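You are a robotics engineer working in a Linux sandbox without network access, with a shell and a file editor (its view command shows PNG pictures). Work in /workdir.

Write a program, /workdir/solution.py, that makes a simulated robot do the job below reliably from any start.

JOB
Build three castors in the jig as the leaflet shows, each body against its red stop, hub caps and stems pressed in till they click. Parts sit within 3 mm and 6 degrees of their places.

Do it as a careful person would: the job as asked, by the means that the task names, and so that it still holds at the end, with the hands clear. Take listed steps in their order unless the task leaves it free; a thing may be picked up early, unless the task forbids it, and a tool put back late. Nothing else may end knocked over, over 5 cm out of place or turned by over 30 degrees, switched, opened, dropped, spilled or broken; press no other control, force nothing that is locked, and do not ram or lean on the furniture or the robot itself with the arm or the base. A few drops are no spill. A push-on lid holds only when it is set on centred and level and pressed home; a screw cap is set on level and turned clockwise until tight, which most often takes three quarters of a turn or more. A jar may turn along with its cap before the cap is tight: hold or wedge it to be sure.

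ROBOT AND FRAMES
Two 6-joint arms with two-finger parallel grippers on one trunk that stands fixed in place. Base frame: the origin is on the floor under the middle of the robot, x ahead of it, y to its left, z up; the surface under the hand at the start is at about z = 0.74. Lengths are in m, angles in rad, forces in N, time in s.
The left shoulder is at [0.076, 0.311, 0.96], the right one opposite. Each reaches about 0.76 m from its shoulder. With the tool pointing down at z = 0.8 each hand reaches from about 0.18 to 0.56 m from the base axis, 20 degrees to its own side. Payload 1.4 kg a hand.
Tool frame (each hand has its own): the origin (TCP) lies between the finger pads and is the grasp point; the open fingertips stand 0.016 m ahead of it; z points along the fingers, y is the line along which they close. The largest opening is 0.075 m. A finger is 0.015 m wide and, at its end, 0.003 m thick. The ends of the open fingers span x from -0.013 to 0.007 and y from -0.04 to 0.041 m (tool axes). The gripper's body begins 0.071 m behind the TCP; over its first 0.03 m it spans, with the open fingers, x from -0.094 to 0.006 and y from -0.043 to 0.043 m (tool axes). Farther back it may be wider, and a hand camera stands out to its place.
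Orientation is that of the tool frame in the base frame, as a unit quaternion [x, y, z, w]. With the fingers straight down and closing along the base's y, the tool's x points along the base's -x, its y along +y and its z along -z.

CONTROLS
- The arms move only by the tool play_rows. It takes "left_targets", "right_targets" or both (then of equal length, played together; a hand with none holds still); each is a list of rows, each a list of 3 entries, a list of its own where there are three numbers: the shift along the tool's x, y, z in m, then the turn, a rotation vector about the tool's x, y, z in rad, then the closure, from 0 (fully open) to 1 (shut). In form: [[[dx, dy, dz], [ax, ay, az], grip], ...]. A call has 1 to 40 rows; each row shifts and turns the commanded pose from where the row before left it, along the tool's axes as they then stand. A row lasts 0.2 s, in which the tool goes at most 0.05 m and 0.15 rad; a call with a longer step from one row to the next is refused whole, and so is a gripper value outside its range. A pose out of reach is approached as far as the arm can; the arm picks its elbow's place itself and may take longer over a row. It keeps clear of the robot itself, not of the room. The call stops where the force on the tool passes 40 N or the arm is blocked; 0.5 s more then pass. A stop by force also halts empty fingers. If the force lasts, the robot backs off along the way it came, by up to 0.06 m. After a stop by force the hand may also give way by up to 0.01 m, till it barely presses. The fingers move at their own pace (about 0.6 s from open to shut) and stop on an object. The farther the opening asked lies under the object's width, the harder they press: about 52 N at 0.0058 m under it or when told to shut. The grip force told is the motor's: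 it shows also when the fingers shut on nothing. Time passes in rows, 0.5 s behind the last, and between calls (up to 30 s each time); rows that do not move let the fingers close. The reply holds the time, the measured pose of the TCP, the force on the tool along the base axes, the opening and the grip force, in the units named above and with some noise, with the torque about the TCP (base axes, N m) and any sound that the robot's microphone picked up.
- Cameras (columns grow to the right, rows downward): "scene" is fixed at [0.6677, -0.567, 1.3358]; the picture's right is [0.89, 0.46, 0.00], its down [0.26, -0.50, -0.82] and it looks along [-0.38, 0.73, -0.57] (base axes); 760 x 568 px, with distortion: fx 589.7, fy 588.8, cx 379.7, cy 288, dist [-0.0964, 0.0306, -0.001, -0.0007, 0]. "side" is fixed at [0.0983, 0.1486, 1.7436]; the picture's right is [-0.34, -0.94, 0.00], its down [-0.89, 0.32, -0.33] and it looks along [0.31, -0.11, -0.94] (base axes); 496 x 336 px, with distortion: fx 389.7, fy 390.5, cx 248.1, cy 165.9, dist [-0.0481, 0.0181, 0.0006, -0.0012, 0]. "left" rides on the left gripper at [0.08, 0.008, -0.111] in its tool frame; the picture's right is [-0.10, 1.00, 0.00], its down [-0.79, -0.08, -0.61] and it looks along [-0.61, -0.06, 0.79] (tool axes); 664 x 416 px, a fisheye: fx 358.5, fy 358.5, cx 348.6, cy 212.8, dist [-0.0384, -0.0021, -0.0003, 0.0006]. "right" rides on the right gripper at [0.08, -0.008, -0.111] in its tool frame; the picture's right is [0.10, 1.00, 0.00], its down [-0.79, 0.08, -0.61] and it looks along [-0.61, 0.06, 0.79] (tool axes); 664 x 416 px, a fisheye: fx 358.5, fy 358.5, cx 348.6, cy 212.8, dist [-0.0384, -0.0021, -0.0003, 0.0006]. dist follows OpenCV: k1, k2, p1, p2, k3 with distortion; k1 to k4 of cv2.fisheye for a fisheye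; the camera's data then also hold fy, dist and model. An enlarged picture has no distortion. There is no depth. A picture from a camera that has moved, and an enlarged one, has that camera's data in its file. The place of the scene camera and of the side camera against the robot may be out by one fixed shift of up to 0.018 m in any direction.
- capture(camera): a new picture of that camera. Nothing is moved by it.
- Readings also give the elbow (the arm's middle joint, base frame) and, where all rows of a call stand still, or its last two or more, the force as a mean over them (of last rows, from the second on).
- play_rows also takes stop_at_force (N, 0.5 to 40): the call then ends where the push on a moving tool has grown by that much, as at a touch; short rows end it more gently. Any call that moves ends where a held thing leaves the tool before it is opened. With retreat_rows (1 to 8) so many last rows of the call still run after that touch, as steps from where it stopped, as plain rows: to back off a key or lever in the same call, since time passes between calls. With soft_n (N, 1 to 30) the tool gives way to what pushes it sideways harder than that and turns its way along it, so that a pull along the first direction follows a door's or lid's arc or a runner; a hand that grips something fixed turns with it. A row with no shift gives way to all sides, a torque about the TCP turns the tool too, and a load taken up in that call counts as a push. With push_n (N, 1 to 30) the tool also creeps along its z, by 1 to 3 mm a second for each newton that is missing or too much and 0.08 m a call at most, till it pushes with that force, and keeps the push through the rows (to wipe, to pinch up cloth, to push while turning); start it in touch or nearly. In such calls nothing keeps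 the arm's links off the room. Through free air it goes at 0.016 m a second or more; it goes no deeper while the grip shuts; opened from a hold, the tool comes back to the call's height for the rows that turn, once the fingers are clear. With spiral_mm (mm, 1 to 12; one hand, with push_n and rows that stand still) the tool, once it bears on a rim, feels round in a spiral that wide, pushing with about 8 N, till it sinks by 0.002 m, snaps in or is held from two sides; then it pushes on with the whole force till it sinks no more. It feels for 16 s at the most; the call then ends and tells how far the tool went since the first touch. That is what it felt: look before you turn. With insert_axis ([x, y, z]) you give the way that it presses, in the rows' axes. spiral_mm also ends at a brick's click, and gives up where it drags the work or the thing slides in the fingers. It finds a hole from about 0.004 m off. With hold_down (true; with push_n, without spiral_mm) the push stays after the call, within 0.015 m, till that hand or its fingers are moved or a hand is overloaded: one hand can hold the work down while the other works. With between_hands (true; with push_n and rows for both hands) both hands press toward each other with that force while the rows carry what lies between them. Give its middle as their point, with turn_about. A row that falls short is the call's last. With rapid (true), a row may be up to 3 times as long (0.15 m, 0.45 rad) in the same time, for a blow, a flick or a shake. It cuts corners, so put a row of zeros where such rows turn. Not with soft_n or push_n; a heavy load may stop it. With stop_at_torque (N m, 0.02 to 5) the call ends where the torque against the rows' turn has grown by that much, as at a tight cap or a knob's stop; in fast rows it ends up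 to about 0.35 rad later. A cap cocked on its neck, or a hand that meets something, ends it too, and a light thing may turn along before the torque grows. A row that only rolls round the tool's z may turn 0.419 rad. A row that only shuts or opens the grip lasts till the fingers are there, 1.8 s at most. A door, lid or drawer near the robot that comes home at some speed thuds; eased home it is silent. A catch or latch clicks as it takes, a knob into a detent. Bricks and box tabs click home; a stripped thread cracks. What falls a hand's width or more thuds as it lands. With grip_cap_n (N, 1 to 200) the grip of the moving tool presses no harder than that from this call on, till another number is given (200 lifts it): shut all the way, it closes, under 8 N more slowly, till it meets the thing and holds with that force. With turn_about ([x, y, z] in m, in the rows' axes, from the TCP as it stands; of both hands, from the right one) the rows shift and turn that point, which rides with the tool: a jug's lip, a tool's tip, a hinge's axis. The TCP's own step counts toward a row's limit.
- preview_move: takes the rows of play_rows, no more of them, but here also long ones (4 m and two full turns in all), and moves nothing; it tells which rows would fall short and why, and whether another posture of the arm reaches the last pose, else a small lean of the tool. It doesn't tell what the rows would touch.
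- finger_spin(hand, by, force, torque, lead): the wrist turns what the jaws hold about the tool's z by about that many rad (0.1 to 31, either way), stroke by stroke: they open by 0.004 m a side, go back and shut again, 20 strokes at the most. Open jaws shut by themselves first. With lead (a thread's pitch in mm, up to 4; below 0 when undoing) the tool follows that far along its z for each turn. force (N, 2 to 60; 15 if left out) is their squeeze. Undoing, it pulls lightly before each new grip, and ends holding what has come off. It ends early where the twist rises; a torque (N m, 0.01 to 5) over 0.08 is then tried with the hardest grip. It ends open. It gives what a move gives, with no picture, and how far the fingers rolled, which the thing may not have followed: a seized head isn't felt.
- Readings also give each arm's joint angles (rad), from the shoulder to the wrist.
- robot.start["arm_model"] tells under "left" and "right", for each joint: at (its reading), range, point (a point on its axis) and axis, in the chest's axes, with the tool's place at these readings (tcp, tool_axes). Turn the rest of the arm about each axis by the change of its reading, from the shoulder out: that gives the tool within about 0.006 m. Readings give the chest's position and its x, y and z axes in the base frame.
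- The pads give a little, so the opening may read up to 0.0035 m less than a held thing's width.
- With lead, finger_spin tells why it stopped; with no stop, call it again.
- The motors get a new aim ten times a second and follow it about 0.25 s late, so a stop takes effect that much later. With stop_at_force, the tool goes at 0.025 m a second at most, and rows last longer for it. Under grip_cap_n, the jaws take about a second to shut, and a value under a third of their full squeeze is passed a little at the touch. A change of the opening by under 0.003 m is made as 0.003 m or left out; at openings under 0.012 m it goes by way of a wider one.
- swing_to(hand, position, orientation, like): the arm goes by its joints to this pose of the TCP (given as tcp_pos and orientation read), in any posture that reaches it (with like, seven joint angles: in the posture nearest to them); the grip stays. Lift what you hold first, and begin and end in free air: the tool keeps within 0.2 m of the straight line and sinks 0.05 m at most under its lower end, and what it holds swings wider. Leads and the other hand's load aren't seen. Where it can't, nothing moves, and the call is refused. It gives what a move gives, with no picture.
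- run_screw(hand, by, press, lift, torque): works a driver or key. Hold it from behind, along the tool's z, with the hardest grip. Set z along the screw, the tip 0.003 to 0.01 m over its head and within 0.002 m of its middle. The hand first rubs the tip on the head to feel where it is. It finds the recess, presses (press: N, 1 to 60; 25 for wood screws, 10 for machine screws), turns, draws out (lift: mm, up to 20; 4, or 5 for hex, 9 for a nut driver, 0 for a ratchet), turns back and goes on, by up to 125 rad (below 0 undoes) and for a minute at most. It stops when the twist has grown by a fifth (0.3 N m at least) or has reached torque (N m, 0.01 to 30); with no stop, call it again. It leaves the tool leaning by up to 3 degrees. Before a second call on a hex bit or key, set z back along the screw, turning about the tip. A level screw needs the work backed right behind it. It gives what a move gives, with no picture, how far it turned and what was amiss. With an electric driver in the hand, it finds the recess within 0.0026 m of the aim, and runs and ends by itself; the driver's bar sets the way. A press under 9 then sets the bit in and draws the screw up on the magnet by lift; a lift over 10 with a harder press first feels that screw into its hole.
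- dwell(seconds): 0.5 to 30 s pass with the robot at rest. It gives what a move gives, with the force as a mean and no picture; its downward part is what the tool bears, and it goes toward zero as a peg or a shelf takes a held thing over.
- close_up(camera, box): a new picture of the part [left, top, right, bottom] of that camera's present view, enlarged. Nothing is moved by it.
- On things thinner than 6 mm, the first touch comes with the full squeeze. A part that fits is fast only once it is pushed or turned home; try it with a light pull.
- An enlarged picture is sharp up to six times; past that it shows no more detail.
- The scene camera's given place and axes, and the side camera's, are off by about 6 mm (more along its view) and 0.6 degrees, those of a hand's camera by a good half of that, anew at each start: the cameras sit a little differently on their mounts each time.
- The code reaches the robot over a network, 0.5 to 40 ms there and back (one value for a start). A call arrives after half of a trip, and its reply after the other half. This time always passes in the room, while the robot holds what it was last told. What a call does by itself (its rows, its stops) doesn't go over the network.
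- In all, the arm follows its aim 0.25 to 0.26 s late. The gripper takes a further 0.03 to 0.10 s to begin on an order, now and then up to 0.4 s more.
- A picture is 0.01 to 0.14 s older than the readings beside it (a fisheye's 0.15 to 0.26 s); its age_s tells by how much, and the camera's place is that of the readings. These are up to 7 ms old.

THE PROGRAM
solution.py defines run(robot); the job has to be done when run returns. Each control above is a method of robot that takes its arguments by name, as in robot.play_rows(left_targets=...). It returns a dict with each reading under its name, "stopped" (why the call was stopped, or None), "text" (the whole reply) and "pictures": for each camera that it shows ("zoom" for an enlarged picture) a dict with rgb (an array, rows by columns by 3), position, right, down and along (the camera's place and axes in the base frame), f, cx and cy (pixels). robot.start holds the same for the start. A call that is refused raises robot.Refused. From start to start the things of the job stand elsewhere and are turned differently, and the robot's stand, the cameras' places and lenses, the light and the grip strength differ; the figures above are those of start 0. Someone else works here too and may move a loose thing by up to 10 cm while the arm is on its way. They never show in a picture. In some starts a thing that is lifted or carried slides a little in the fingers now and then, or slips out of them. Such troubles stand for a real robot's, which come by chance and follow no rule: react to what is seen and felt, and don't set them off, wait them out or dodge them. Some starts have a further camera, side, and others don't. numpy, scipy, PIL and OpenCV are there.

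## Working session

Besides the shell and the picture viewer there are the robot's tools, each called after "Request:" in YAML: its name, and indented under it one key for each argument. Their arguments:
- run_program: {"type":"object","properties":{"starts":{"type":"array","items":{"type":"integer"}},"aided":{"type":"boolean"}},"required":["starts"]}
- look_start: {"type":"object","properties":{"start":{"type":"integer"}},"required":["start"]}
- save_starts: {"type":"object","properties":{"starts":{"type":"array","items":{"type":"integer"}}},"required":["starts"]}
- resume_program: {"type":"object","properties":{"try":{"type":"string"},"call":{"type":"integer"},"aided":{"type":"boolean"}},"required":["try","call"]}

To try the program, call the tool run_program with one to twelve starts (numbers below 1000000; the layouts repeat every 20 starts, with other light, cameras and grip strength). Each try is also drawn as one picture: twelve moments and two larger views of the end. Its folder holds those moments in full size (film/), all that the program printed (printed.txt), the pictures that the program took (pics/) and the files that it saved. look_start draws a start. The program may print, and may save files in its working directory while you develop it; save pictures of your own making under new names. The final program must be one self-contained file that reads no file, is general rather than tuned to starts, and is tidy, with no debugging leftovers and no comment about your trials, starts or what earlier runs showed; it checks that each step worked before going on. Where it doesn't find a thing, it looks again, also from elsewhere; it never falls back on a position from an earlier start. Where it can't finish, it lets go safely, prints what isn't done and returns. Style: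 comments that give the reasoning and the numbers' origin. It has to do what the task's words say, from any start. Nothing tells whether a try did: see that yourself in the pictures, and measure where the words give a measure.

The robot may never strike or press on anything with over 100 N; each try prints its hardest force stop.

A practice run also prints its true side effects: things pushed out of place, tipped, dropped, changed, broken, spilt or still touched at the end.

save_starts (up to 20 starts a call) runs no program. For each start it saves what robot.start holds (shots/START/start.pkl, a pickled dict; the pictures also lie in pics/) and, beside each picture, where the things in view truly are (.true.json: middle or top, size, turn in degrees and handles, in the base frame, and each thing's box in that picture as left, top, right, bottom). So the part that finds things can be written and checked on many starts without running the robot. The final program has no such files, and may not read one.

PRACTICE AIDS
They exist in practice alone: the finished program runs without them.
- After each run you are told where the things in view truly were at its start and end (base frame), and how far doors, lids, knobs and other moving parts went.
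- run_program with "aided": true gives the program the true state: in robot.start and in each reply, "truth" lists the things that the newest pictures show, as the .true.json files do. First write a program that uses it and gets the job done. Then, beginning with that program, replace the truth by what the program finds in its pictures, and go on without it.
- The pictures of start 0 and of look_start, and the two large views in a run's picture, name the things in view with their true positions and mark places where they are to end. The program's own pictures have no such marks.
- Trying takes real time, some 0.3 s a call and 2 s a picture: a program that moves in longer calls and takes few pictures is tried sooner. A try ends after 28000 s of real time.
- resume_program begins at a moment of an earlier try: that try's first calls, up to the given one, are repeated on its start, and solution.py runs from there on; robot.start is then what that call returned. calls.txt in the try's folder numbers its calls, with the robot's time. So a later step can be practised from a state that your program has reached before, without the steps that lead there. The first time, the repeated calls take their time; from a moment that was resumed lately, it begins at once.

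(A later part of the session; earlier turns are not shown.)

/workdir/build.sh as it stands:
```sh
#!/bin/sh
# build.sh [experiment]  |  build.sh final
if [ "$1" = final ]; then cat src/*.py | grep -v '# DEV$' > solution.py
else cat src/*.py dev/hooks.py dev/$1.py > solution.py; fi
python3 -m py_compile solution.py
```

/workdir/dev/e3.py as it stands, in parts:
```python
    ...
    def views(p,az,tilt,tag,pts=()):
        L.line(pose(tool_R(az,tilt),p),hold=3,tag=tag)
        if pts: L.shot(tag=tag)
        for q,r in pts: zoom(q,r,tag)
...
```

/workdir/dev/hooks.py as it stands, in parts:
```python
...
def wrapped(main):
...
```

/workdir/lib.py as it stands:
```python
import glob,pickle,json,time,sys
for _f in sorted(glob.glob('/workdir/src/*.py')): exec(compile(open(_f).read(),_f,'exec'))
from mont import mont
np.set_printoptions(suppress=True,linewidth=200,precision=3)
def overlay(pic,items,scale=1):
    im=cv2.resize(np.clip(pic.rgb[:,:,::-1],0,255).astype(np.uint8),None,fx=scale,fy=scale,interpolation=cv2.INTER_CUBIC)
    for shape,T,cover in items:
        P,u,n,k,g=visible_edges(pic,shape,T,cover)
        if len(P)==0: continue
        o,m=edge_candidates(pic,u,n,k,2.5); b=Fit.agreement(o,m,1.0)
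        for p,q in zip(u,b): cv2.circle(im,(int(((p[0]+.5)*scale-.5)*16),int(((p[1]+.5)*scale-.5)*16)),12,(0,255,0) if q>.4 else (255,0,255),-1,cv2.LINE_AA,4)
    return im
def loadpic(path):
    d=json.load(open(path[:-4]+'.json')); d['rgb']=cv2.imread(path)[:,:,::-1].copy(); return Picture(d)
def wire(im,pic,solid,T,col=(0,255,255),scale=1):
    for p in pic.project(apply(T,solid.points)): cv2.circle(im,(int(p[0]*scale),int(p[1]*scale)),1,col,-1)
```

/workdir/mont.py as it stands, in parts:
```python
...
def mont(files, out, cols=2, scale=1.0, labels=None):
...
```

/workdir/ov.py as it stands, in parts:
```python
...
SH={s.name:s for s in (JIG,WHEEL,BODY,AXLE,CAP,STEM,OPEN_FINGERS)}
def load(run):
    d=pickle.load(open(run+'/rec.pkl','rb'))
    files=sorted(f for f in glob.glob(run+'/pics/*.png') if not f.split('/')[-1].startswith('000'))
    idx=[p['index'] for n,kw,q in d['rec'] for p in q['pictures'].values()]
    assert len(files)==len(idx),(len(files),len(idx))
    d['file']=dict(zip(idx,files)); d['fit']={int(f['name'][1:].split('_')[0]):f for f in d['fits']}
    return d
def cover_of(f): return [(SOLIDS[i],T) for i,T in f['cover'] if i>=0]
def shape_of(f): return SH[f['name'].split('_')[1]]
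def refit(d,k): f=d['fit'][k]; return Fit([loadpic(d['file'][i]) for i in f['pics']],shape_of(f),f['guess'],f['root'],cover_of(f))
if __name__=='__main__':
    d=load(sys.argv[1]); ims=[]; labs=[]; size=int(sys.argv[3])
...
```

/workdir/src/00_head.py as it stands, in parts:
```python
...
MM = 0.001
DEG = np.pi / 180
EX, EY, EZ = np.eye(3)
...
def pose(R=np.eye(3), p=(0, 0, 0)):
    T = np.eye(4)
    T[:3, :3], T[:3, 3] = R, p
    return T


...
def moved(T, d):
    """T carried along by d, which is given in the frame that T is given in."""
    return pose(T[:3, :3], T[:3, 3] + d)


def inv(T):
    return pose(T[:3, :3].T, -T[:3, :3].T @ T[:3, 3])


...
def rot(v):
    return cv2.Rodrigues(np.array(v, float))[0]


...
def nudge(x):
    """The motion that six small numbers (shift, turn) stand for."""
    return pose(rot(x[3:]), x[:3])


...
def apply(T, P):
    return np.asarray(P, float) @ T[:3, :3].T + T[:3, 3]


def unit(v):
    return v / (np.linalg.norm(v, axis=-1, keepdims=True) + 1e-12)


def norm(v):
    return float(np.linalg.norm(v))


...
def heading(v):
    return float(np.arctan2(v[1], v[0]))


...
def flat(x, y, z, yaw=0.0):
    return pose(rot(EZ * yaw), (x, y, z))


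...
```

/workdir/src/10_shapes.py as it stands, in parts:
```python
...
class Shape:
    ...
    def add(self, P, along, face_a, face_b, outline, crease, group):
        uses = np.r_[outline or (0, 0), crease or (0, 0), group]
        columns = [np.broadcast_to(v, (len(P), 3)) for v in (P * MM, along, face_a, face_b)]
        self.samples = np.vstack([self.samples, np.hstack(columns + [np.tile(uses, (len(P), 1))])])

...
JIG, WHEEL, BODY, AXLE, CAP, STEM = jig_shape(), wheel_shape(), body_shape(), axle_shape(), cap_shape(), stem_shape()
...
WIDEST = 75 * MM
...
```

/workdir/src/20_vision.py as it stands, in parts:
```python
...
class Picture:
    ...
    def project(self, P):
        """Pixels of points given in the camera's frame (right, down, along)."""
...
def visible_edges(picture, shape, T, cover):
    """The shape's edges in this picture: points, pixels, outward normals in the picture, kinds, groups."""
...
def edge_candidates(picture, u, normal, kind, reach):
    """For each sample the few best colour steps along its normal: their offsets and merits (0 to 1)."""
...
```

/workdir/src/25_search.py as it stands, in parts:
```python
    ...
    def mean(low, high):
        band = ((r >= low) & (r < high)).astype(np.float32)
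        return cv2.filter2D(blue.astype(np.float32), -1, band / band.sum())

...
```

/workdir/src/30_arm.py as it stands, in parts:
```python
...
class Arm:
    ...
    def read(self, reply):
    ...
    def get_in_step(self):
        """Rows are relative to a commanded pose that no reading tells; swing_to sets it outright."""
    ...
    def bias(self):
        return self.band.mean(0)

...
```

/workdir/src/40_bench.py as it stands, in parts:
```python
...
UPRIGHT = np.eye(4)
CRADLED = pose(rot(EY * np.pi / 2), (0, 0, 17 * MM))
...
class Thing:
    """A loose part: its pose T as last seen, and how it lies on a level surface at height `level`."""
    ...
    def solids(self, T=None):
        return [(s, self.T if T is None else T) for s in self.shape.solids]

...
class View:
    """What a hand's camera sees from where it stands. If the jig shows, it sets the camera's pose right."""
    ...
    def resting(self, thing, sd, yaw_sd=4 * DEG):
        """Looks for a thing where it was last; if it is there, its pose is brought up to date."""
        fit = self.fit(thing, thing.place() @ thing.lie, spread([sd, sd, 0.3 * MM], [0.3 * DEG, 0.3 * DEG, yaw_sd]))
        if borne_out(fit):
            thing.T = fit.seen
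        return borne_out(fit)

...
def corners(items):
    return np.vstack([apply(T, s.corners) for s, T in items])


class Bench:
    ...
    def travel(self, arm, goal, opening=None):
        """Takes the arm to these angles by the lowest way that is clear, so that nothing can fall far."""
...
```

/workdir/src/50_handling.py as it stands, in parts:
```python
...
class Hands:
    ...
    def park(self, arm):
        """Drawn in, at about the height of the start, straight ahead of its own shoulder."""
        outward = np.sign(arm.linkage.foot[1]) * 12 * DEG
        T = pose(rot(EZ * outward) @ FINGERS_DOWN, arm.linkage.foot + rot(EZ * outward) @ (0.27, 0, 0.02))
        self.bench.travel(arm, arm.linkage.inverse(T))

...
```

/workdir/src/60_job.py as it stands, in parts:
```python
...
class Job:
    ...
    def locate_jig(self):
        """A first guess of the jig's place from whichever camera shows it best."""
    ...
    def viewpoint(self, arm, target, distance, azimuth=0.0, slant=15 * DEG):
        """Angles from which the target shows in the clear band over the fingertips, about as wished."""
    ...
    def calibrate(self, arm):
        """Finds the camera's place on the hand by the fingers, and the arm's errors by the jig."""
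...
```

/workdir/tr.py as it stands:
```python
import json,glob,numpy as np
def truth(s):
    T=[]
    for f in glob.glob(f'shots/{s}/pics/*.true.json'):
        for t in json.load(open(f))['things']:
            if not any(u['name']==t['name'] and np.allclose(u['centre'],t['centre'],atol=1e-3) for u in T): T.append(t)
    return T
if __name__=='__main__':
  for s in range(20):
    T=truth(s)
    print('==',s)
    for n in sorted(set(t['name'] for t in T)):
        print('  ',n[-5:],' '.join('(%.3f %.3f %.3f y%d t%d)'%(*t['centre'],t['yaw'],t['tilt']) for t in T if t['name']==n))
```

View /workdir/tmp/ov.png

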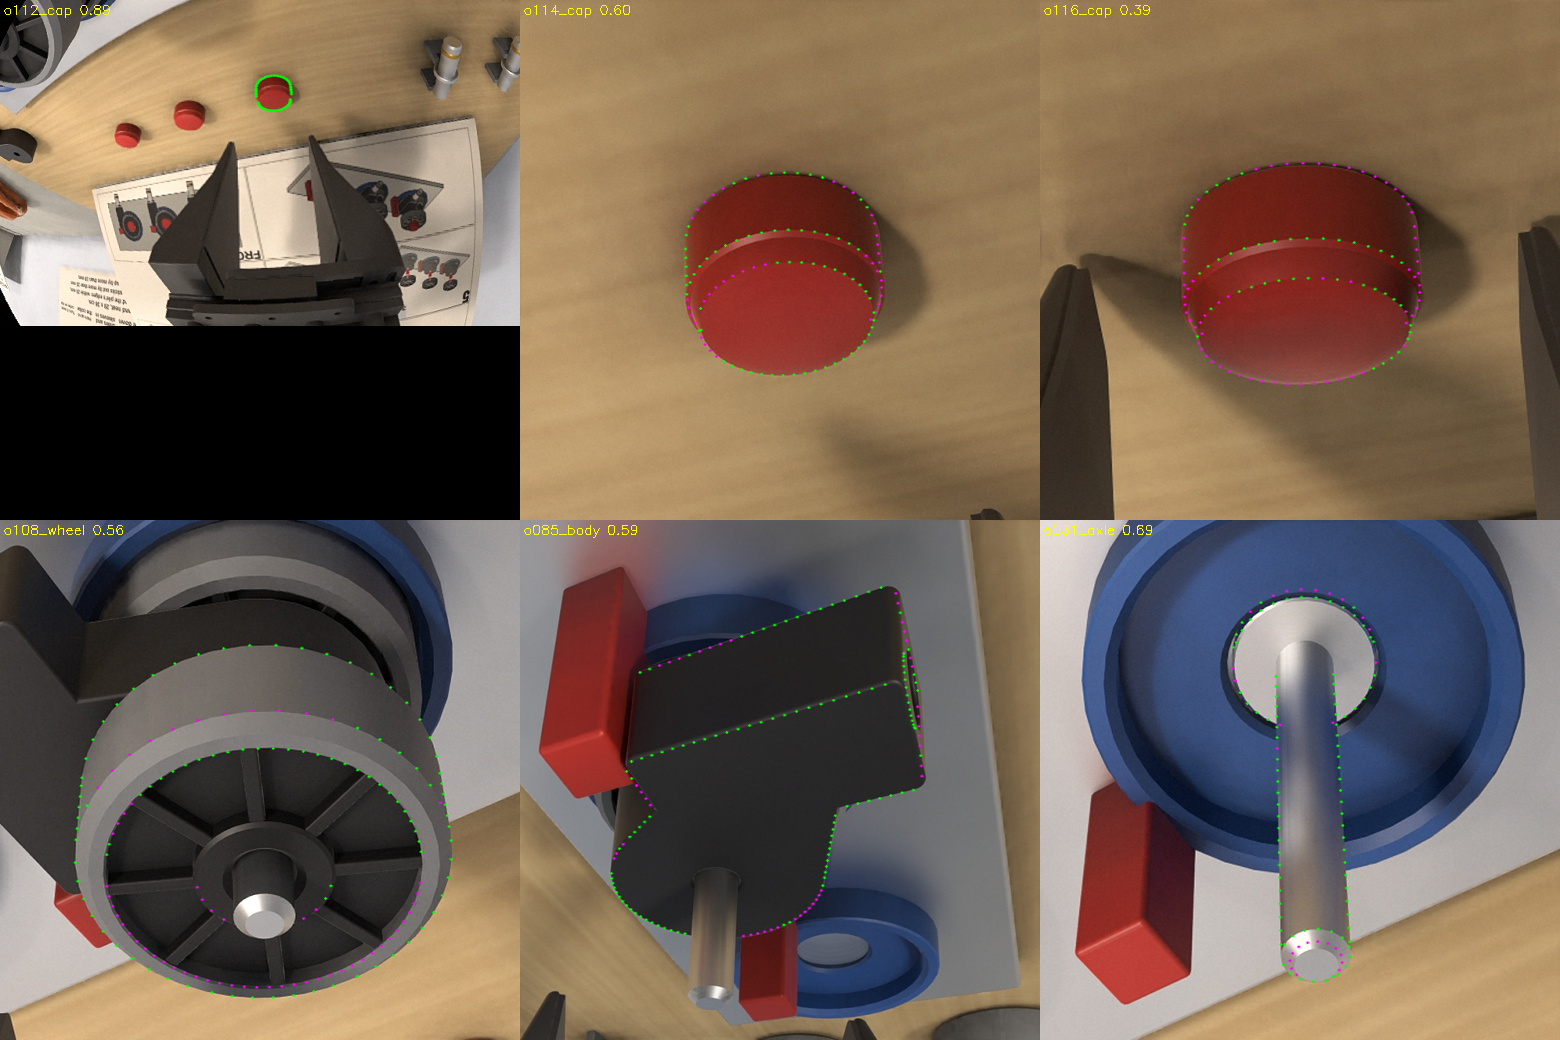

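```bash
cd /workdir && python3 - <<'EOF'
from tr import *
seen=set()
for s in (0,3,7):
  for t in truth(s):
    if (t['name'],tuple(t['size'])) not in seen: seen.add((t['name'],tuple(t['size']))); print(s,{k:v for k,v in t.items() if k!='box'})
EOF
python3 ov.py runs/014_start0 3 520 114r 116r 21r 28r 45r 74r
```

```text
0 {'name': 'castor axle', 'centre': [0.306, 0.005, 0.78], 'size': [0.02, 0.02, 0.063], 'yaw': -144.0, 'tilt': 0, 'foot_top_z': [0.749, 0.812]}
0 {'name': 'castor wheel', 'centre': [0.35, 0.415, 0.757], 'size': [0.05, 0.05, 0.017], 'yaw': -90.0, 'tilt': 0, 'foot_top_z': [0.749, 0.766]}
0 {'name': 'castor body', 'centre': [0.36, -0.062, 0.758], 'size': [0.054, 0.018, 0.06], 'yaw': -90.0, 'tilt': 90, 'foot_top_z': [0.749, 0.767]}
0 {'name': 'hub cap', 'centre': [0.6, 0.19, 0.755], 'size': [0.022, 0.022, 0.012], 'yaw': -90.0, 'tilt': 0, 'foot_top_z': [0.749, 0.761]}
0 {'name': 'castor stem', 'centre': [0.592, 0.406, 0.766], 'size': [0.016, 0.016, 0.046], 'yaw': -90.0, 'tilt': 90, 'foot_top_z': [0.757, 0.775]}
```

View /workdir/tmp/ov.png

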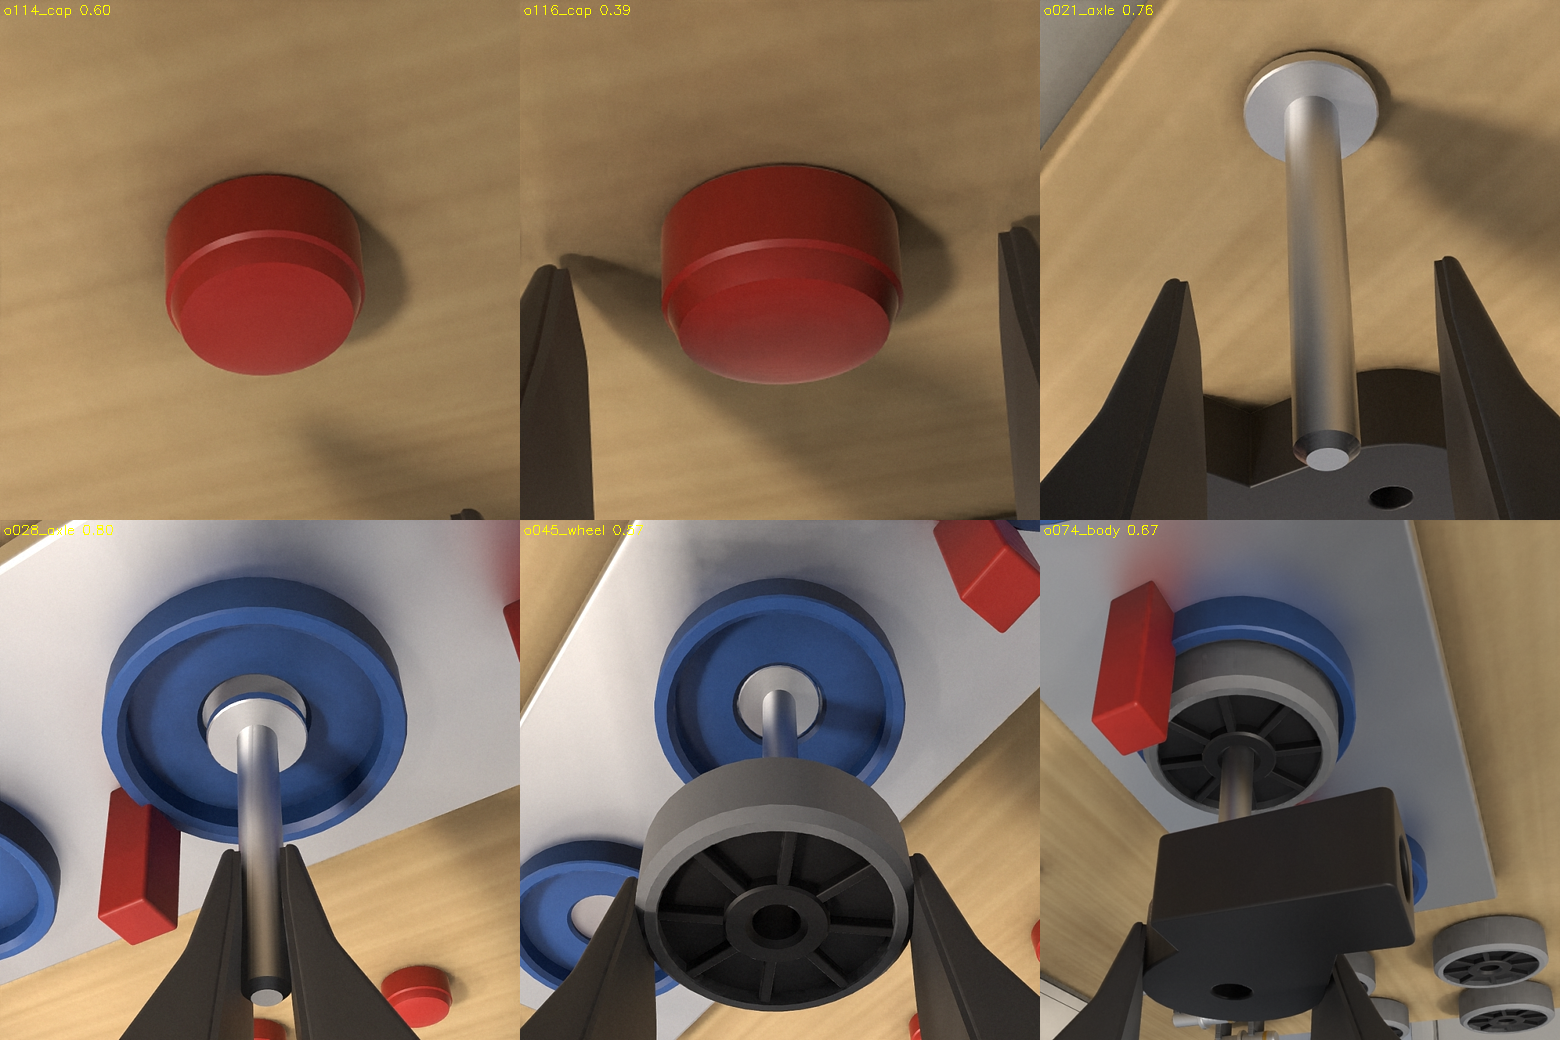

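```bash
cd /workdir && cat > dev/x4.py <<'EOF'
def main(robot):
    job=Job(robot); job.locate_jig(); B=job.bench
    for a in job.arms: a.get_in_step()
    def add(shape,x,y,lie=UPRIGHT):
        t=Thing(shape,flat(x*MM,y*MM,0),lie); B.things.append(t); return t
    ax=[add(AXLE,-164,-140),add(AXLE,-163,-292),add(AXLE,58,-298)]
    wh=[add(WHEEL,x,y) for x in(-120,-40,40) for y in(190,270)]
    bo=[add(BODY,x+10,-200) for x in(-110,-20,70)]
    ca=[add(CAP,130,y) for y in(45,-15,-75)]
    st=[add(STEM,99,y,CRADLED) for y in(151,206,261)]
    arm=job.arms[0]
    job.hands.park(job.arms[1]); job.calibrate(arm)
    for t,mid in((ca[0],(75,55,5)),(st[0],(70,130,10)),(wh[2],(-25,145,10)),(ax[0],(-95,-115,20)),(bo[1],(-10,-150,10))):
        last=None
        for az,sl in((0,10),(0,40),(-50,25),(50,25),(-90,40),(90,40),(0,55)):
            a=None
            for d in (0.19,0.21,0.23,0.25):
                if a is None: a=job.viewpoint(arm,np.array(mid)*MM,d,az*DEG,sl*DEG)[1]
            if a is None or (last is not None and norm(a-last)<0.1): continue
            last=a; B.travel(arm,a,WIDEST)
            v=View(B,arm)
            k=int(np.clip(round(mid[1]/90),-1,1))+1
            v.add(corners([(JIG.rings[k],np.eye(4)),(JIG.solids[k+1],np.eye(4))]))
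            v.add(corners(t.solids()))
            v.resting(t,3*MM); v.resting(t,1*MM)
run=wrapped(main)
EOF
./build.sh x4
```

```text
(no output)
```

Request:
run_program:
  starts: [0]

```text
start 0: the program ran to its end; ended at 184 s after 140 calls; force stops 0; side effects: none; picture: runs/015_start0/film.png
truly, at the start (base frame, m): castor axle middle [0.306, 0.005, 0.78], turned -144.0 degrees; castor wheel middle [0.35, 0.415, 0.757], turned -90.0 degrees; castor wheel middle [0.35, 0.335, 0.757], turned -90.0 degrees; castor body middle [0.36, -0.062, 0.758], turned -90.0 degrees; castor axle middle [0.307, -0.147, 0.78], turned -175.0 degrees; castor wheel middle [0.43, 0.415, 0.757], turned -90.0 degrees; castor wheel middle [0.43, 0.335, 0.757], turned -90.0 degrees; castor body middle [0.45, -0.062, 0.758], turned -90.0 degrees; castor axle middle [0.528, -0.153, 0.78], turned -54.0 degrees; castor wheel middle [0.51, 0.415, 0.757], turned -90.0 degrees; castor wheel middle [0.51, 0.335, 0.757], turned -90.0 degrees; castor body middle [0.54, -0.062, 0.758], turned -90.0 degrees; hub cap middle [0.6, 0.19, 0.755], turned -90.0 degrees; castor stem middle [0.592, 0.406, 0.766], turned -90.0 degrees; hub cap middle [0.6, 0.13, 0.755], turned -90.0 degrees; castor stem middle [0.592, 0.351, 0.766], turned -90.0 degrees
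truly, at the end (base frame, m): castor axle middle [0.306, 0.005, 0.78], turned -144.0 degrees; castor wheel middle [0.35, 0.415, 0.757], turned -90.0 degrees; castor wheel middle [0.35, 0.335, 0.757], turned -90.0 degrees; castor body middle [0.36, -0.062, 0.758], turned -90.0 degrees; castor axle middle [0.307, -0.147, 0.78], turned -175.0 degrees; castor wheel middle [0.43, 0.415, 0.757], turned -90.0 degrees; castor wheel middle [0.43, 0.335, 0.757], turned -90.0 degrees; castor body middle [0.45, -0.062, 0.758], turned -90.0 degrees; castor axle middle [0.528, -0.153, 0.78], turned -54.0 degrees; castor wheel middle [0.51, 0.415, 0.757], turned -90.0 degrees; castor wheel middle [0.51, 0.335, 0.757], turned -90.0 degrees; castor body middle [0.54, -0.062, 0.758], turned -90.0 degrees; hub cap middle [0.6, 0.19, 0.755], turned -90.0 degrees; castor stem middle [0.592, 0.406, 0.766], turned -90.0 degrees; hub cap middle [0.6, 0.13, 0.755], turned -90.0 degrees; castor stem middle [0.592, 0.351, 0.766], turned -90.0 degrees
```

```bash
cd /workdir && R=$(ls -d runs/* | tail -1); echo $R; grep -E ' fit o|Trace|Error' $R/log.txt | awk 'NR%2==0' | cut -c1-170; grep ' jig o' $R/log.txt | awk 'NR%3==2' | cut -c1-100 | head -40
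```

```text
runs/015_start0
 10    fit o008_cap n 174 share 0.62 moved [ 0.04 -0.01 -1.87] [ 0.08  1.01 -0.05]
 14    fit o013_cap n 172 share 0.65 moved [ 0.01  0.   -2.28] [-0.    1.21 -0.06]
 18    fit o018_cap n 174 share 0.61 moved [-0.01  0.01 -0.65] [ 0.05 -0.1  -0.01]
 22    fit o023_cap n 174 share 0.61 moved [ 0.    0.   -0.58] [ 0.15 -0.15 -0.  ]
 26    fit o028_cap n 132 share 0.62 moved [ 0.02 -0.05 -1.8 ] [ 0.04  0.23 -0.01]
 30    fit o033_cap n 172 share 0.59 moved [-0.19 -0.11 -0.67] [ 0.13 -0.36  0.  ]
 34    fit o038_cap n 202 share 0.65 moved [ 0.02 -0.01 -2.26] [-0.1   0.91 -0.05]
 38    fit o043_stem n 250 share 0.69 moved [ 0.31 -0.    0.12] [-0.01  0.43 -0.01]
 42    fit o048_stem n 254 share 0.66 moved [1.27 0.02 0.26] [-0.01  0.88 -0.08]
 46    fit o053_stem n 257 share 0.65 moved [0.97 0.03 0.21] [-0.02  0.72 -0.09]
 50    fit o058_stem n 255 share 0.59 moved [1.32 0.02 0.09] [-0.01  0.31 -0.09]
 55    fit o063_stem n 255 share 0.66 moved [ 0.6  -0.01  0.06] [-0.02  0.22 -0.02]
 59    fit o068_stem n 249 share 0.71 moved [0.2  0.01 0.12] [ 0.    0.44 -0.  ]
 63    fit o073_wheel n 264 share 0.56 moved [ 0.  0. -0.] [ 0.43 -0.25  0.01]
 67    fit o078_wheel n 283 share 0.59 moved [ 0.   -0.   -0.02] [ 0.37 -0.37  0.01]
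 71    fit o083_wheel n 240 share 0.58 moved [-0.    0.   -0.08] [ 0.05 -0.14  0.01]
 75    fit o088_wheel n 279 share 0.56 moved [-0.   -0.    0.13] [ 0.43 -0.2   0.02]
 79    fit o093_wheel n 274 share 0.64 moved [ 0.    0.   -0.96] [-0.22 -0.09  0.01]
 84    fit o098_wheel n 297 share 0.55 moved [0.   0.   0.12] [ 0.55 -0.03  0.01]
 88    fit o103_wheel n 281 share 0.58 moved [ 0.  -0.  -0.1] [ 0.33 -0.33  0.01]
 92    fit o108_axle n 95 share 0.76 moved [ 0.   -0.01 -0.57] [-0.02  0.3   0.03]
 96    fit o113_axle n 159 share 0.61 moved [-0.01  0.   -0.16] [ 0.02 -0.05  0.01]
100    fit o118_axle n 203 share 0.69 moved [-0.   -0.01 -0.67] [-0.21  0.12  0.02]
104    fit o123_axle n 119 share 0.70 moved [-0.    0.    0.56] [ 0.12  0.24 -0.02]
108    fit o128_axle n 154 share 0.79 moved [ 0.    0.   -0.19] [-0.01  0.02 -0.01]
112    fit o133_axle n 193 share 0.73 moved [ 0.    0.   -0.03] [0.53 0.17 0.01]
116    fit o138_axle n 161 share 0.65 moved [ 0.   -0.   -0.22] [-0.01 -0.24  0.01]
120    fit o143_body n 350 share 0.76 moved [ 0.01 -0.   -1.38] [0.45 0.17 0.01]
124    fit o148_body n 346 share 0.72 moved [-0.01  0.02 -0.81] [0.34 0.48 0.01]
128    fit o153_body n 322 share 0.76 moved [ 0.    0.   -1.15] [ 0.23  0.15 -0.  ]
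132    fit o158_body n 372 share 0.72 moved [ 0.   -0.   -1.25] [ 0.31  0.05 -0.01]
136    fit o163_body n 335 share 0.76 moved [ 0.    0.   -1.29] [0.18 0.11 0.  ]
140    fit o168_body n 352 share 0.74 moved [-0.    0.   -1.34] [0.5  0.15 0.  ]
  6    jig o003_jig n 266 share 0.96 moved [ 1.55  0.41 -0.38] [-2.25  0.66  0.34]
 10    jig o006_jig n 306 share 0.88 moved [ 0.  0. -0.] [-0.    0.01 -0.  ]
 14    jig o011_jig n 352 share 0.86 moved [0.   0.01 0.  ] [-0.    0.   -0.01]
 18    jig o016_jig n 415 share 0.80 moved [0.01 0.   0.03] [-0.01  0.05  0.01]
 22    jig o021_jig n 242 share 0.82 moved [-0.01 -0.    0.04] [-0.   -0.01 -0.01]
 26    jig o026_jig n 412 share 0.75 moved [0.05 0.03 0.06] [-0.   -0.    0.01]
 30    jig o031_jig n 255 share 0.78 moved [-0.02 -0.01  0.04] [-0.01  0.02 -0.01]
 34    jig o036_jig n 363 share 0.85 moved [-0.01  0.01  0.  ] [-0.    0.03 -0.01]
 38    jig o041_jig n 362 share 0.86 moved [-0.02  0.01  0.  ] [ 0.01  0.05 -0.01]
 42    jig o046_jig n 463 share 0.77 moved [0.06 0.05 0.08] [ 0.01 -0.03  0.02]
 46    jig o051_jig n 88 share 0.87 moved [-0.01 -0.    0.  ] [0.01 0.07 0.  ]
 50    jig o056_jig n 395 share 0.72 moved [0.05 0.11 0.08] [ 0.03 -0.   -0.01]
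 55    jig o061_jig n 197 share 0.85 moved [-0.1   0.02 -0.  ] [-0.    0.05 -0.05]
 59    jig o066_jig n 372 share 0.86 moved [-0.02  0.01  0.01] [ 0.01  0.06 -0.01]
 63    jig o071_jig n 405 share 0.81 moved [-0.04  0.03  0.06] [ 0.    0.09 -0.01]
 67    jig o076_jig n 415 share 0.81 moved [0.01 0.01 0.  ] [-0.   -0.01 -0.01]
 71    jig o081_jig n 281 share 0.75 moved [ 0.06 -0.02  0.03] [-0.03 -0.02  0.02]
 75    jig o086_jig n 310 share 0.83 moved [ 0.01  0.03 -0.01] [0.02 0.01 0.01]
 79    jig o091_jig n 431 share 0.69 moved [0.02 0.07 0.1 ] [-0.    0.01  0.02]
 84    jig o096_jig n 145 share 0.85 moved [-0.    0.    0.03] [0.   0.   0.01]
 88    jig o101_jig n 411 share 0.82 moved [-0.    0.    0.01] [-0.01  0.01 -0.02]
 92    jig o106_jig n 337 share 0.82 moved [-0.06  0.01  0.09] [0.01 0.05 0.  ]
 96    jig o111_jig n 365 share 0.78 moved [-0.08  0.    0.08] [-0.01  0.03 -0.03]
100    jig o116_jig n 301 share 0.86 moved [-0.02 -0.01  0.01] [-0.01  0.04  0.01]
104    jig o121_jig n 305 share 0.83 moved [-0.04 -0.02  0.04] [-0.03 -0.   -0.01]
108    jig o126_jig n 267 share 0.85 moved [ 0.07 -0.07 -0.12] [-0.05  0.04 -0.03]
112    jig o131_jig n 355 share 0.78 moved [-0.12 -0.1   0.13] [-0.02  0.02 -0.02]
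116    jig o136_jig n 376 share 0.78 moved [-0.06  0.    0.05] [-0.02  0.03 -0.04]
120    jig o141_jig n 370 share 0.85 moved [-0.02 -0.02  0.03] [-0.03  0.05 -0.03]
124    jig o146_jig n 251 share 0.85 moved [-0.01 -0.    0.02] [-0.01  0.02  0.  ]
128    jig o151_jig n 363 share 0.83 moved [-0.04 -0.03  0.06] [-0.01  0.03 -0.  ]
132    jig o156_jig n 170 share 0.87 moved [ 0.11 -0.   -0.06] [-0.07  0.12 -0.08]
136    jig o161_jig n 354 share 0.82 moved [-0.05 -0.04  0.08] [-0.01  0.03 -0.01]
140    jig o166_jig n 371 share 0.85 moved [-0.04 -0.03  0.05] [-0.03  0.04 -0.02]
```

```bash
cd /workdir && cat > ba.py <<'EOF'
exec(open('ov.py').read().split("if __name__")[0])
Base=Shape; PAR={}; PRIM={}
class Shape(Base):
    def key(s,k,dirs):
        k=(s.name,)+k; PAR.setdefault(k,np.zeros(2)); s.__dict__.setdefault('prims',[]).append((k,dirs)); return PAR[k],len(s.prims)-1
    def circle(s,r,z,fa,fb,outline=None,crease=None,n=48,at=(0,0),arc=(0,360),frame=np.eye(4),group=0):
        def dirs(P):
            Q=apply(inv(frame),P/MM)-[*at,0]; return unit(Q*[1,1,0])@frame[:3,:3].T, np.tile(frame[:3,2],(len(P),1))
        p,g=s.key(('circle',r,round(z,2)),dirs); Base.circle(s,r+p[0],z+p[1],fa,fb,outline,crease,n,at,arc,frame,g)
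    def line(s,a,b,fa,fb,outline=None,crease=None,n=10,group=0):
        a,b=np.array(a,float),np.array(b,float); m=(a+b)/2-(EY*(group-1)*90 if s.name=='jig' else 0)
        p,g=s.key(('line',*m.round(1).tolist(),*np.round(fa,1).tolist(),*np.round(fb,1).tolist()),lambda P:(np.tile(fa,(len(P),1)),np.tile(fb,(len(P),1))))
        d=p[0]*np.array(fa)+p[1]*np.array(fb); Base.line(s,a+d,b+d,fa,fb,outline,crease,n,g)
    def limb(s,r,z0,z1,kind,n=10,group=0):
        p,g=s.key(('limb',r,z0),lambda P:(unit(P*[1,1,0]),0*P)); Base.limb(s,r+p[0],z0,z1,kind,n,g)
B={'jig':jig_shape,'wheel':wheel_shape,'body':body_shape,'axle':axle_shape,'cap':cap_shape,'stem':stem_shape}
d=load(sys.argv[1]); F=d['fits']; views=[]; objs={}
for f in F:
    if f['what']=='fit':
        if views and views[-1]['pics']==f['pics']: views.pop()
        views.append(dict(pics=f['pics'],cam=f['camera'].copy(),name=shape_of(f).name,cover=cover_of(f),jc=last['cover']))
        T=f['camera']@f['T']; n=shape_of(f).name; lie=CRADLED if n=='stem' else UPRIGHT; P=T@inv(lie)
        objs[n]=flat(*P[:2,3],0,heading(P[:3,0]))@lie
    else: last=f
for v in views: v['P']=[loadpic(d['file'][i]) for i in v['pics']]; v['jc']=cover_of(dict(cover=v['jc']))
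S={k:b() for k,b in B.items()}; keys=list(PAR); names=list(objs); bias=np.zeros(2)
nv,nk=len(views),len(keys); N=6*nv+6*len(objs)+2*nk+2
for it in range(9):
    S={k:b() for k,b in B.items()}; H=np.zeros((N,N)); g=np.zeros(N); stat={k:[] for k in keys}
    for vi,v in enumerate(views):
        for pi,pic in enumerate(v['P']):
            for name,W,cover in(('jig',np.eye(4),v['jc']),(v['name'],objs[v['name']],v['cover'])):
                T=inv(v['cam'])@W; P,u,nrm,kind,grp=visible_edges(pic,S[name],T,cover)
                if len(P)<4: continue
                reach=6 if it<3 and pi else 3
                o,m=edge_candidates(pic,u,nrm,kind,reach); o=o-bias[int(pi>0)]; wd=3 if it<3 and pi else 1.2 if it<6 else 0.8
                lean=m*np.exp(-.5*(o/wd)**2); b=lean.argmax(1); r=o[np.arange(len(o)),b]; w=lean.max(1)*(1 if pi else .5)/0.4**2*0.2
                du=lambda Q:((pic.project(Q)-u)*nrm).sum(1)/1e-5
                C=apply(T,P); J=np.zeros((len(P),N))
                for k,e in enumerate(np.eye(6)*1e-5):
                    J[:,6*vi+k]=du(apply(inv(nudge(e)),C))
                    if name!='jig': J[:,6*nv+6*names.index(name)+k]=du(apply(inv(v['cam'])@pose(rot(e[3:])@W[:3,:3],W[:3,3]+e[:3]),P))
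                for gi in np.unique(grp):
                    k,dirs=S[name].prims[gi]; sel=grp==gi; c=6*nv+6*len(objs)+2*keys.index(k)
                    for j,D in enumerate(dirs(P[sel])): J[sel,c+j]=((pic.project(apply(T,P[sel]+1e-5*D))-u[sel])*nrm[sel]).sum(1)/1e-5*MM
                    if pi: stat[k]+=list(lean.max(1)[sel])
                J[:,N-2+int(pi>0)]=1
                H+=(J.T*w)@J; g+=J.T@(w*r)
    pr=np.r_[np.tile([1/.01**2]*3+[1/.03**2]*3,nv),np.concatenate([[1e4,1e4,1e4 if n=='stem' else 1e12,1e10,1e10,1e2] for n in names]),np.full(2*nk,1/.4**2),1/.1**2,1/.02**2]
    cur=np.r_[np.zeros(6*nv+6*len(objs)),np.concatenate([PAR[k] for k in keys]),bias]
    cov=np.linalg.inv(H+np.diag(pr)); x=cov@(g-pr*cur)
    for vi,v in enumerate(views): v['cam']=v['cam']@nudge(x[6*vi:6*vi+6])
    for i,n in enumerate(names): e=x[6*nv+6*i:][:6]; W=objs[n]; objs[n]=pose(rot(e[3:])@W[:3,:3],W[:3,3]+e[:3])
    for i,k in enumerate(keys): PAR[k]+=x[6*nv+6*len(objs)+2*i:][:2]
    bias+=x[-2:]
sd=np.sqrt(np.diag(cov))[6*nv+6*len(objs):]
print('bias',bias); print({n:(W[:3,3]*1e3).round(2).tolist() for n,W in objs.items()})
for i,k in enumerate(keys):
    if stat[k]: print(*k,'d %.2f %.2f'%tuple(PAR[k]),'sd %.2f %.2f'%tuple(sd[2*i:2*i+2]),'n',len(stat[k]),'ok %.2f'%np.mean(stat[k]))
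pickle.dump([(v['pics'],v['cam'],v['name'],objs[v['name']]) for v in views],open('tmp/ba.pkl','wb'))
EOF
time python3 ba.py runs/015_start0
```

```text
bias [-0.131  0.024]
{'cap': [130.86, 45.22, -0.0], 'stem': [98.84, 150.7, 16.86], 'wheel': [-40.14, 189.9, -0.0], 'axle': [-163.7, -139.84, -0.0], 'body': [-10.24, -200.0, 0.0]}
jig circle 29.94 10.2 d -0.01 0.23 sd 0.02 0.08 n 651 ok 0.43
jig circle 29.94 19.4 d 0.02 0.15 sd 0.01 0.08 n 1369 ok 0.91
jig circle 25.55 18.5 d -0.04 0.07 sd 0.01 0.08 n 776 ok 0.97
jig circle 10.7 10.2 d -0.13 0.81 sd 0.01 0.08 n 461 ok 0.86
jig line 8.4 -38.8 45.5 0.0 0.0 1.0 -0.0 -1.0 -0.0 d 0.05 0.10 sd 0.09 0.02 n 132 ok 0.92
jig line 2.7 -38.8 33.2 -0.0 -1.0 -0.0 -1.0 -0.0 -0.0 d 0.08 -0.13 sd 0.02 0.03 n 201 ok 0.74
jig line 14.2 -33.1 45.5 0.0 0.0 1.0 1.0 0.0 0.0 d 0.23 -0.11 sd 0.10 0.06 n 66 ok 0.95
jig line 14.2 -38.8 33.2 1.0 0.0 0.0 -0.0 -1.0 -0.0 d -0.02 0.03 sd 0.03 0.03 n 126 ok 0.79
jig line 8.4 -27.3 45.5 0.0 0.0 1.0 0.0 1.0 0.0 d -0.39 0.32 sd 0.10 0.03 n 71 ok 0.88
jig line 14.2 -27.3 33.2 0.0 1.0 0.0 1.0 0.0 0.0 d 0.21 -0.28 sd 0.02 0.03 n 174 ok 0.72
jig line 2.7 -27.3 33.2 -1.0 -0.0 -0.0 0.0 1.0 0.0 d 0.04 0.01 sd 0.03 0.03 n 152 ok 0.67
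jig line 14.2 -33.0 45.5 0.0 0.0 1.0 1.0 0.0 0.0 d -0.19 0.24 sd 0.10 0.03 n 97 ok 0.89
jig line 2.7 -33.0 45.5 0.0 0.0 1.0 -1.0 -0.0 -0.0 d -0.05 0.24 sd 0.18 0.07 n 24 ok 0.96
wheel circle 20.95 17 d 0.22 -0.01 sd 0.02 0.09 n 451 ok 0.36
wheel circle 25 15.2 d -0.03 -0.08 sd 0.01 0.09 n 292 ok 0.89
wheel circle 25 1.8 d -0.00 -0.02 sd 0.02 0.11 n 143 ok 0.78
wheel circle 9 17.1 d -0.03 -0.03 sd 0.03 0.11 n 91 ok 0.73
wheel limb 25 3 d 0.01 0.00 sd 0.02 0.40 n 84 ok 0.75
body circle 19.95 18 d -0.23 0.01 sd 0.02 0.07 n 292 ok 0.82
body circle 19.95 0 d -0.04 0.51 sd 0.04 0.10 n 156 ok 0.69
body line -22.4 -2.5 18.0 0.0 0.0 1.0 -0.9 0.4 0.0 d 0.92 -0.04 sd 0.15 0.06 n 66 ok 0.77
body line -22.4 -2.5 0.0 -0.9 0.4 0.0 -0.0 -0.0 -1.0 d -0.13 -0.44 sd 0.07 0.17 n 70 ok 0.70
body line -33.0 -12.2 18.0 0.0 0.0 1.0 0.0 1.0 0.0 d -0.36 -0.30 sd 0.12 0.06 n 28 ok 0.98
body line -33.0 -12.2 0.0 0.0 1.0 0.0 -0.0 -0.0 -1.0 d -0.17 -0.09 sd 0.05 0.12 n 42 ok 0.31
body line -40.0 -23.1 18.0 0.0 0.0 1.0 -1.0 0.0 0.0 d 0.37 -0.19 sd 0.11 0.04 n 72 ok 0.68
body line -40.0 -23.1 0.0 -1.0 0.0 0.0 -0.0 -0.0 -1.0 d -0.09 -0.19 sd 0.08 0.24 n 60 ok 0.89
body line -19.0 -34.0 18.0 0.0 0.0 1.0 0.0 -1.0 0.0 d -0.31 -0.02 sd 0.09 0.03 n 138 ok 0.98
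body line 2.0 -28.2 18.0 0.0 0.0 1.0 1.0 0.0 0.0 d -0.30 -0.06 sd 0.12 0.06 n 36 ok 0.97
body line 6.3 -19.6 18.0 0.0 0.0 1.0 0.5 -0.8 0.0 d -0.16 -0.23 sd 0.14 0.09 n 30 ok 0.90
body line -39.7 -12.5 9.0 -1.0 0.0 0.0 0.0 1.0 0.0 d -0.06 -0.01 sd 0.10 0.39 n 8 ok 0.99
body line -39.7 -33.7 9.0 0.0 -1.0 0.0 -1.0 0.0 0.0 d -0.10 -0.39 sd 0.06 0.07 n 40 ok 0.81
body circle 4.45 18 d 0.23 0.26 sd 0.02 0.07 n 133 ok 0.49
body circle 5.25 0 d -0.06 -0.33 sd 0.02 0.04 n 153 ok 0.76
axle circle 10 0.3 d -0.08 -0.03 sd 0.03 0.15 n 66 ok 0.76
axle circle 10 2.3 d -0.06 -0.06 sd 0.02 0.12 n 120 ok 0.55
axle circle 4 62 d 0.02 -0.62 sd 0.01 0.12 n 77 ok 0.86
axle circle 3 63 d -0.49 -0.08 sd 0.01 0.12 n 86 ok 0.85
axle limb 4 5 d 0.01 0.00 sd 0.01 0.40 n 296 ok 0.84
cap circle 10.95 0.2 d 0.04 -0.12 sd 0.04 0.14 n 184 ok 0.40
cap circle 10.95 8.2 d -0.25 0.27 sd 0.02 0.12 n 202 ok 0.40
cap circle 9.85 11.6 d -0.29 -0.82 sd 0.02 0.12 n 232 ok 0.46
cap limb 11 1 d -0.07 0.00 sd 0.03 0.40 n 90 ok 0.30
stem circle 4.5 0 d 0.00 0.10 sd 0.02 0.14 n 111 ok 0.65
stem circle 5.52 1 d -0.01 0.13 sd 0.03 0.15 n 72 ok 0.42
stem circle 5.55 5.05 d -0.04 0.07 sd 0.04 0.14 n 66 ok 0.98
stem circle 5.55 8.1 d 0.05 0.01 sd 0.05 0.15 n 66 ok 0.87
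stem circle 8 23.8 d 0.04 -0.19 sd 0.02 0.14 n 143 ok 0.43
stem circle 8 25.9 d -0.01 -0.22 sd 0.03 0.14 n 92 ok 0.75
stem circle 5.02 45 d -0.31 -0.06 sd 0.07 0.17 n 31 ok 0.69
stem circle 4 46 d -0.48 0.16 sd 0.17 0.16 n 27 ok 0.68
stem limb 5.53 2 d -0.02 0.00 sd 0.01 0.40 n 144 ok 0.73
stem limb 5.02 28 d -0.00 0.00 sd 0.01 0.40 n 110 ok 0.80
real	0m7.513s
user	0m12.575s
sys	0m0.482s
```

```bash
cd /workdir && cat > v1.py <<'EOF'
exec(open('ov.py').read().split("if __name__")[0])
d=load('runs/015_start0'); V=pickle.load(open('tmp/ba.pkl','rb')); ims=[]
for pics,cam,name,W in V:
    if name==sys.argv[1]:
        pic=loadpic(d['file'][pics[-1]]); T=inv(cam)@W
        if len(sys.argv)>2: T=inv(cam)@moved(W,np.array(eval(sys.argv[2]))*MM)
        u=pic.project(apply(T,corners([(s,np.eye(4)) for s in SH[name].solids]))); c=(u.min(0)+u.max(0))/2; h=np.ptp(u,axis=0).max()/2+12; k=520/(2*h)
        im=overlay(pic,[(SH[name],T,[])],k); x,y=((c-h)*k).astype(int).clip(0); ims.append(im[y:y+520,x:x+520]); print(pic.rgb.shape,k)
mont(ims[:6],'tmp/ov.png',3)
EOF
python3 v1.py cap
```

```text
(664, 664, 3) 2.627288217839748
(664, 664, 3) 2.719261107901401
(664, 664, 3) 2.608897047405687
(664, 664, 3) 2.5506901556216146
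(664, 664, 3) 2.562807619646754
(664, 664, 3) 2.591730389099623
(664, 664, 3) 2.8901464129986385
```

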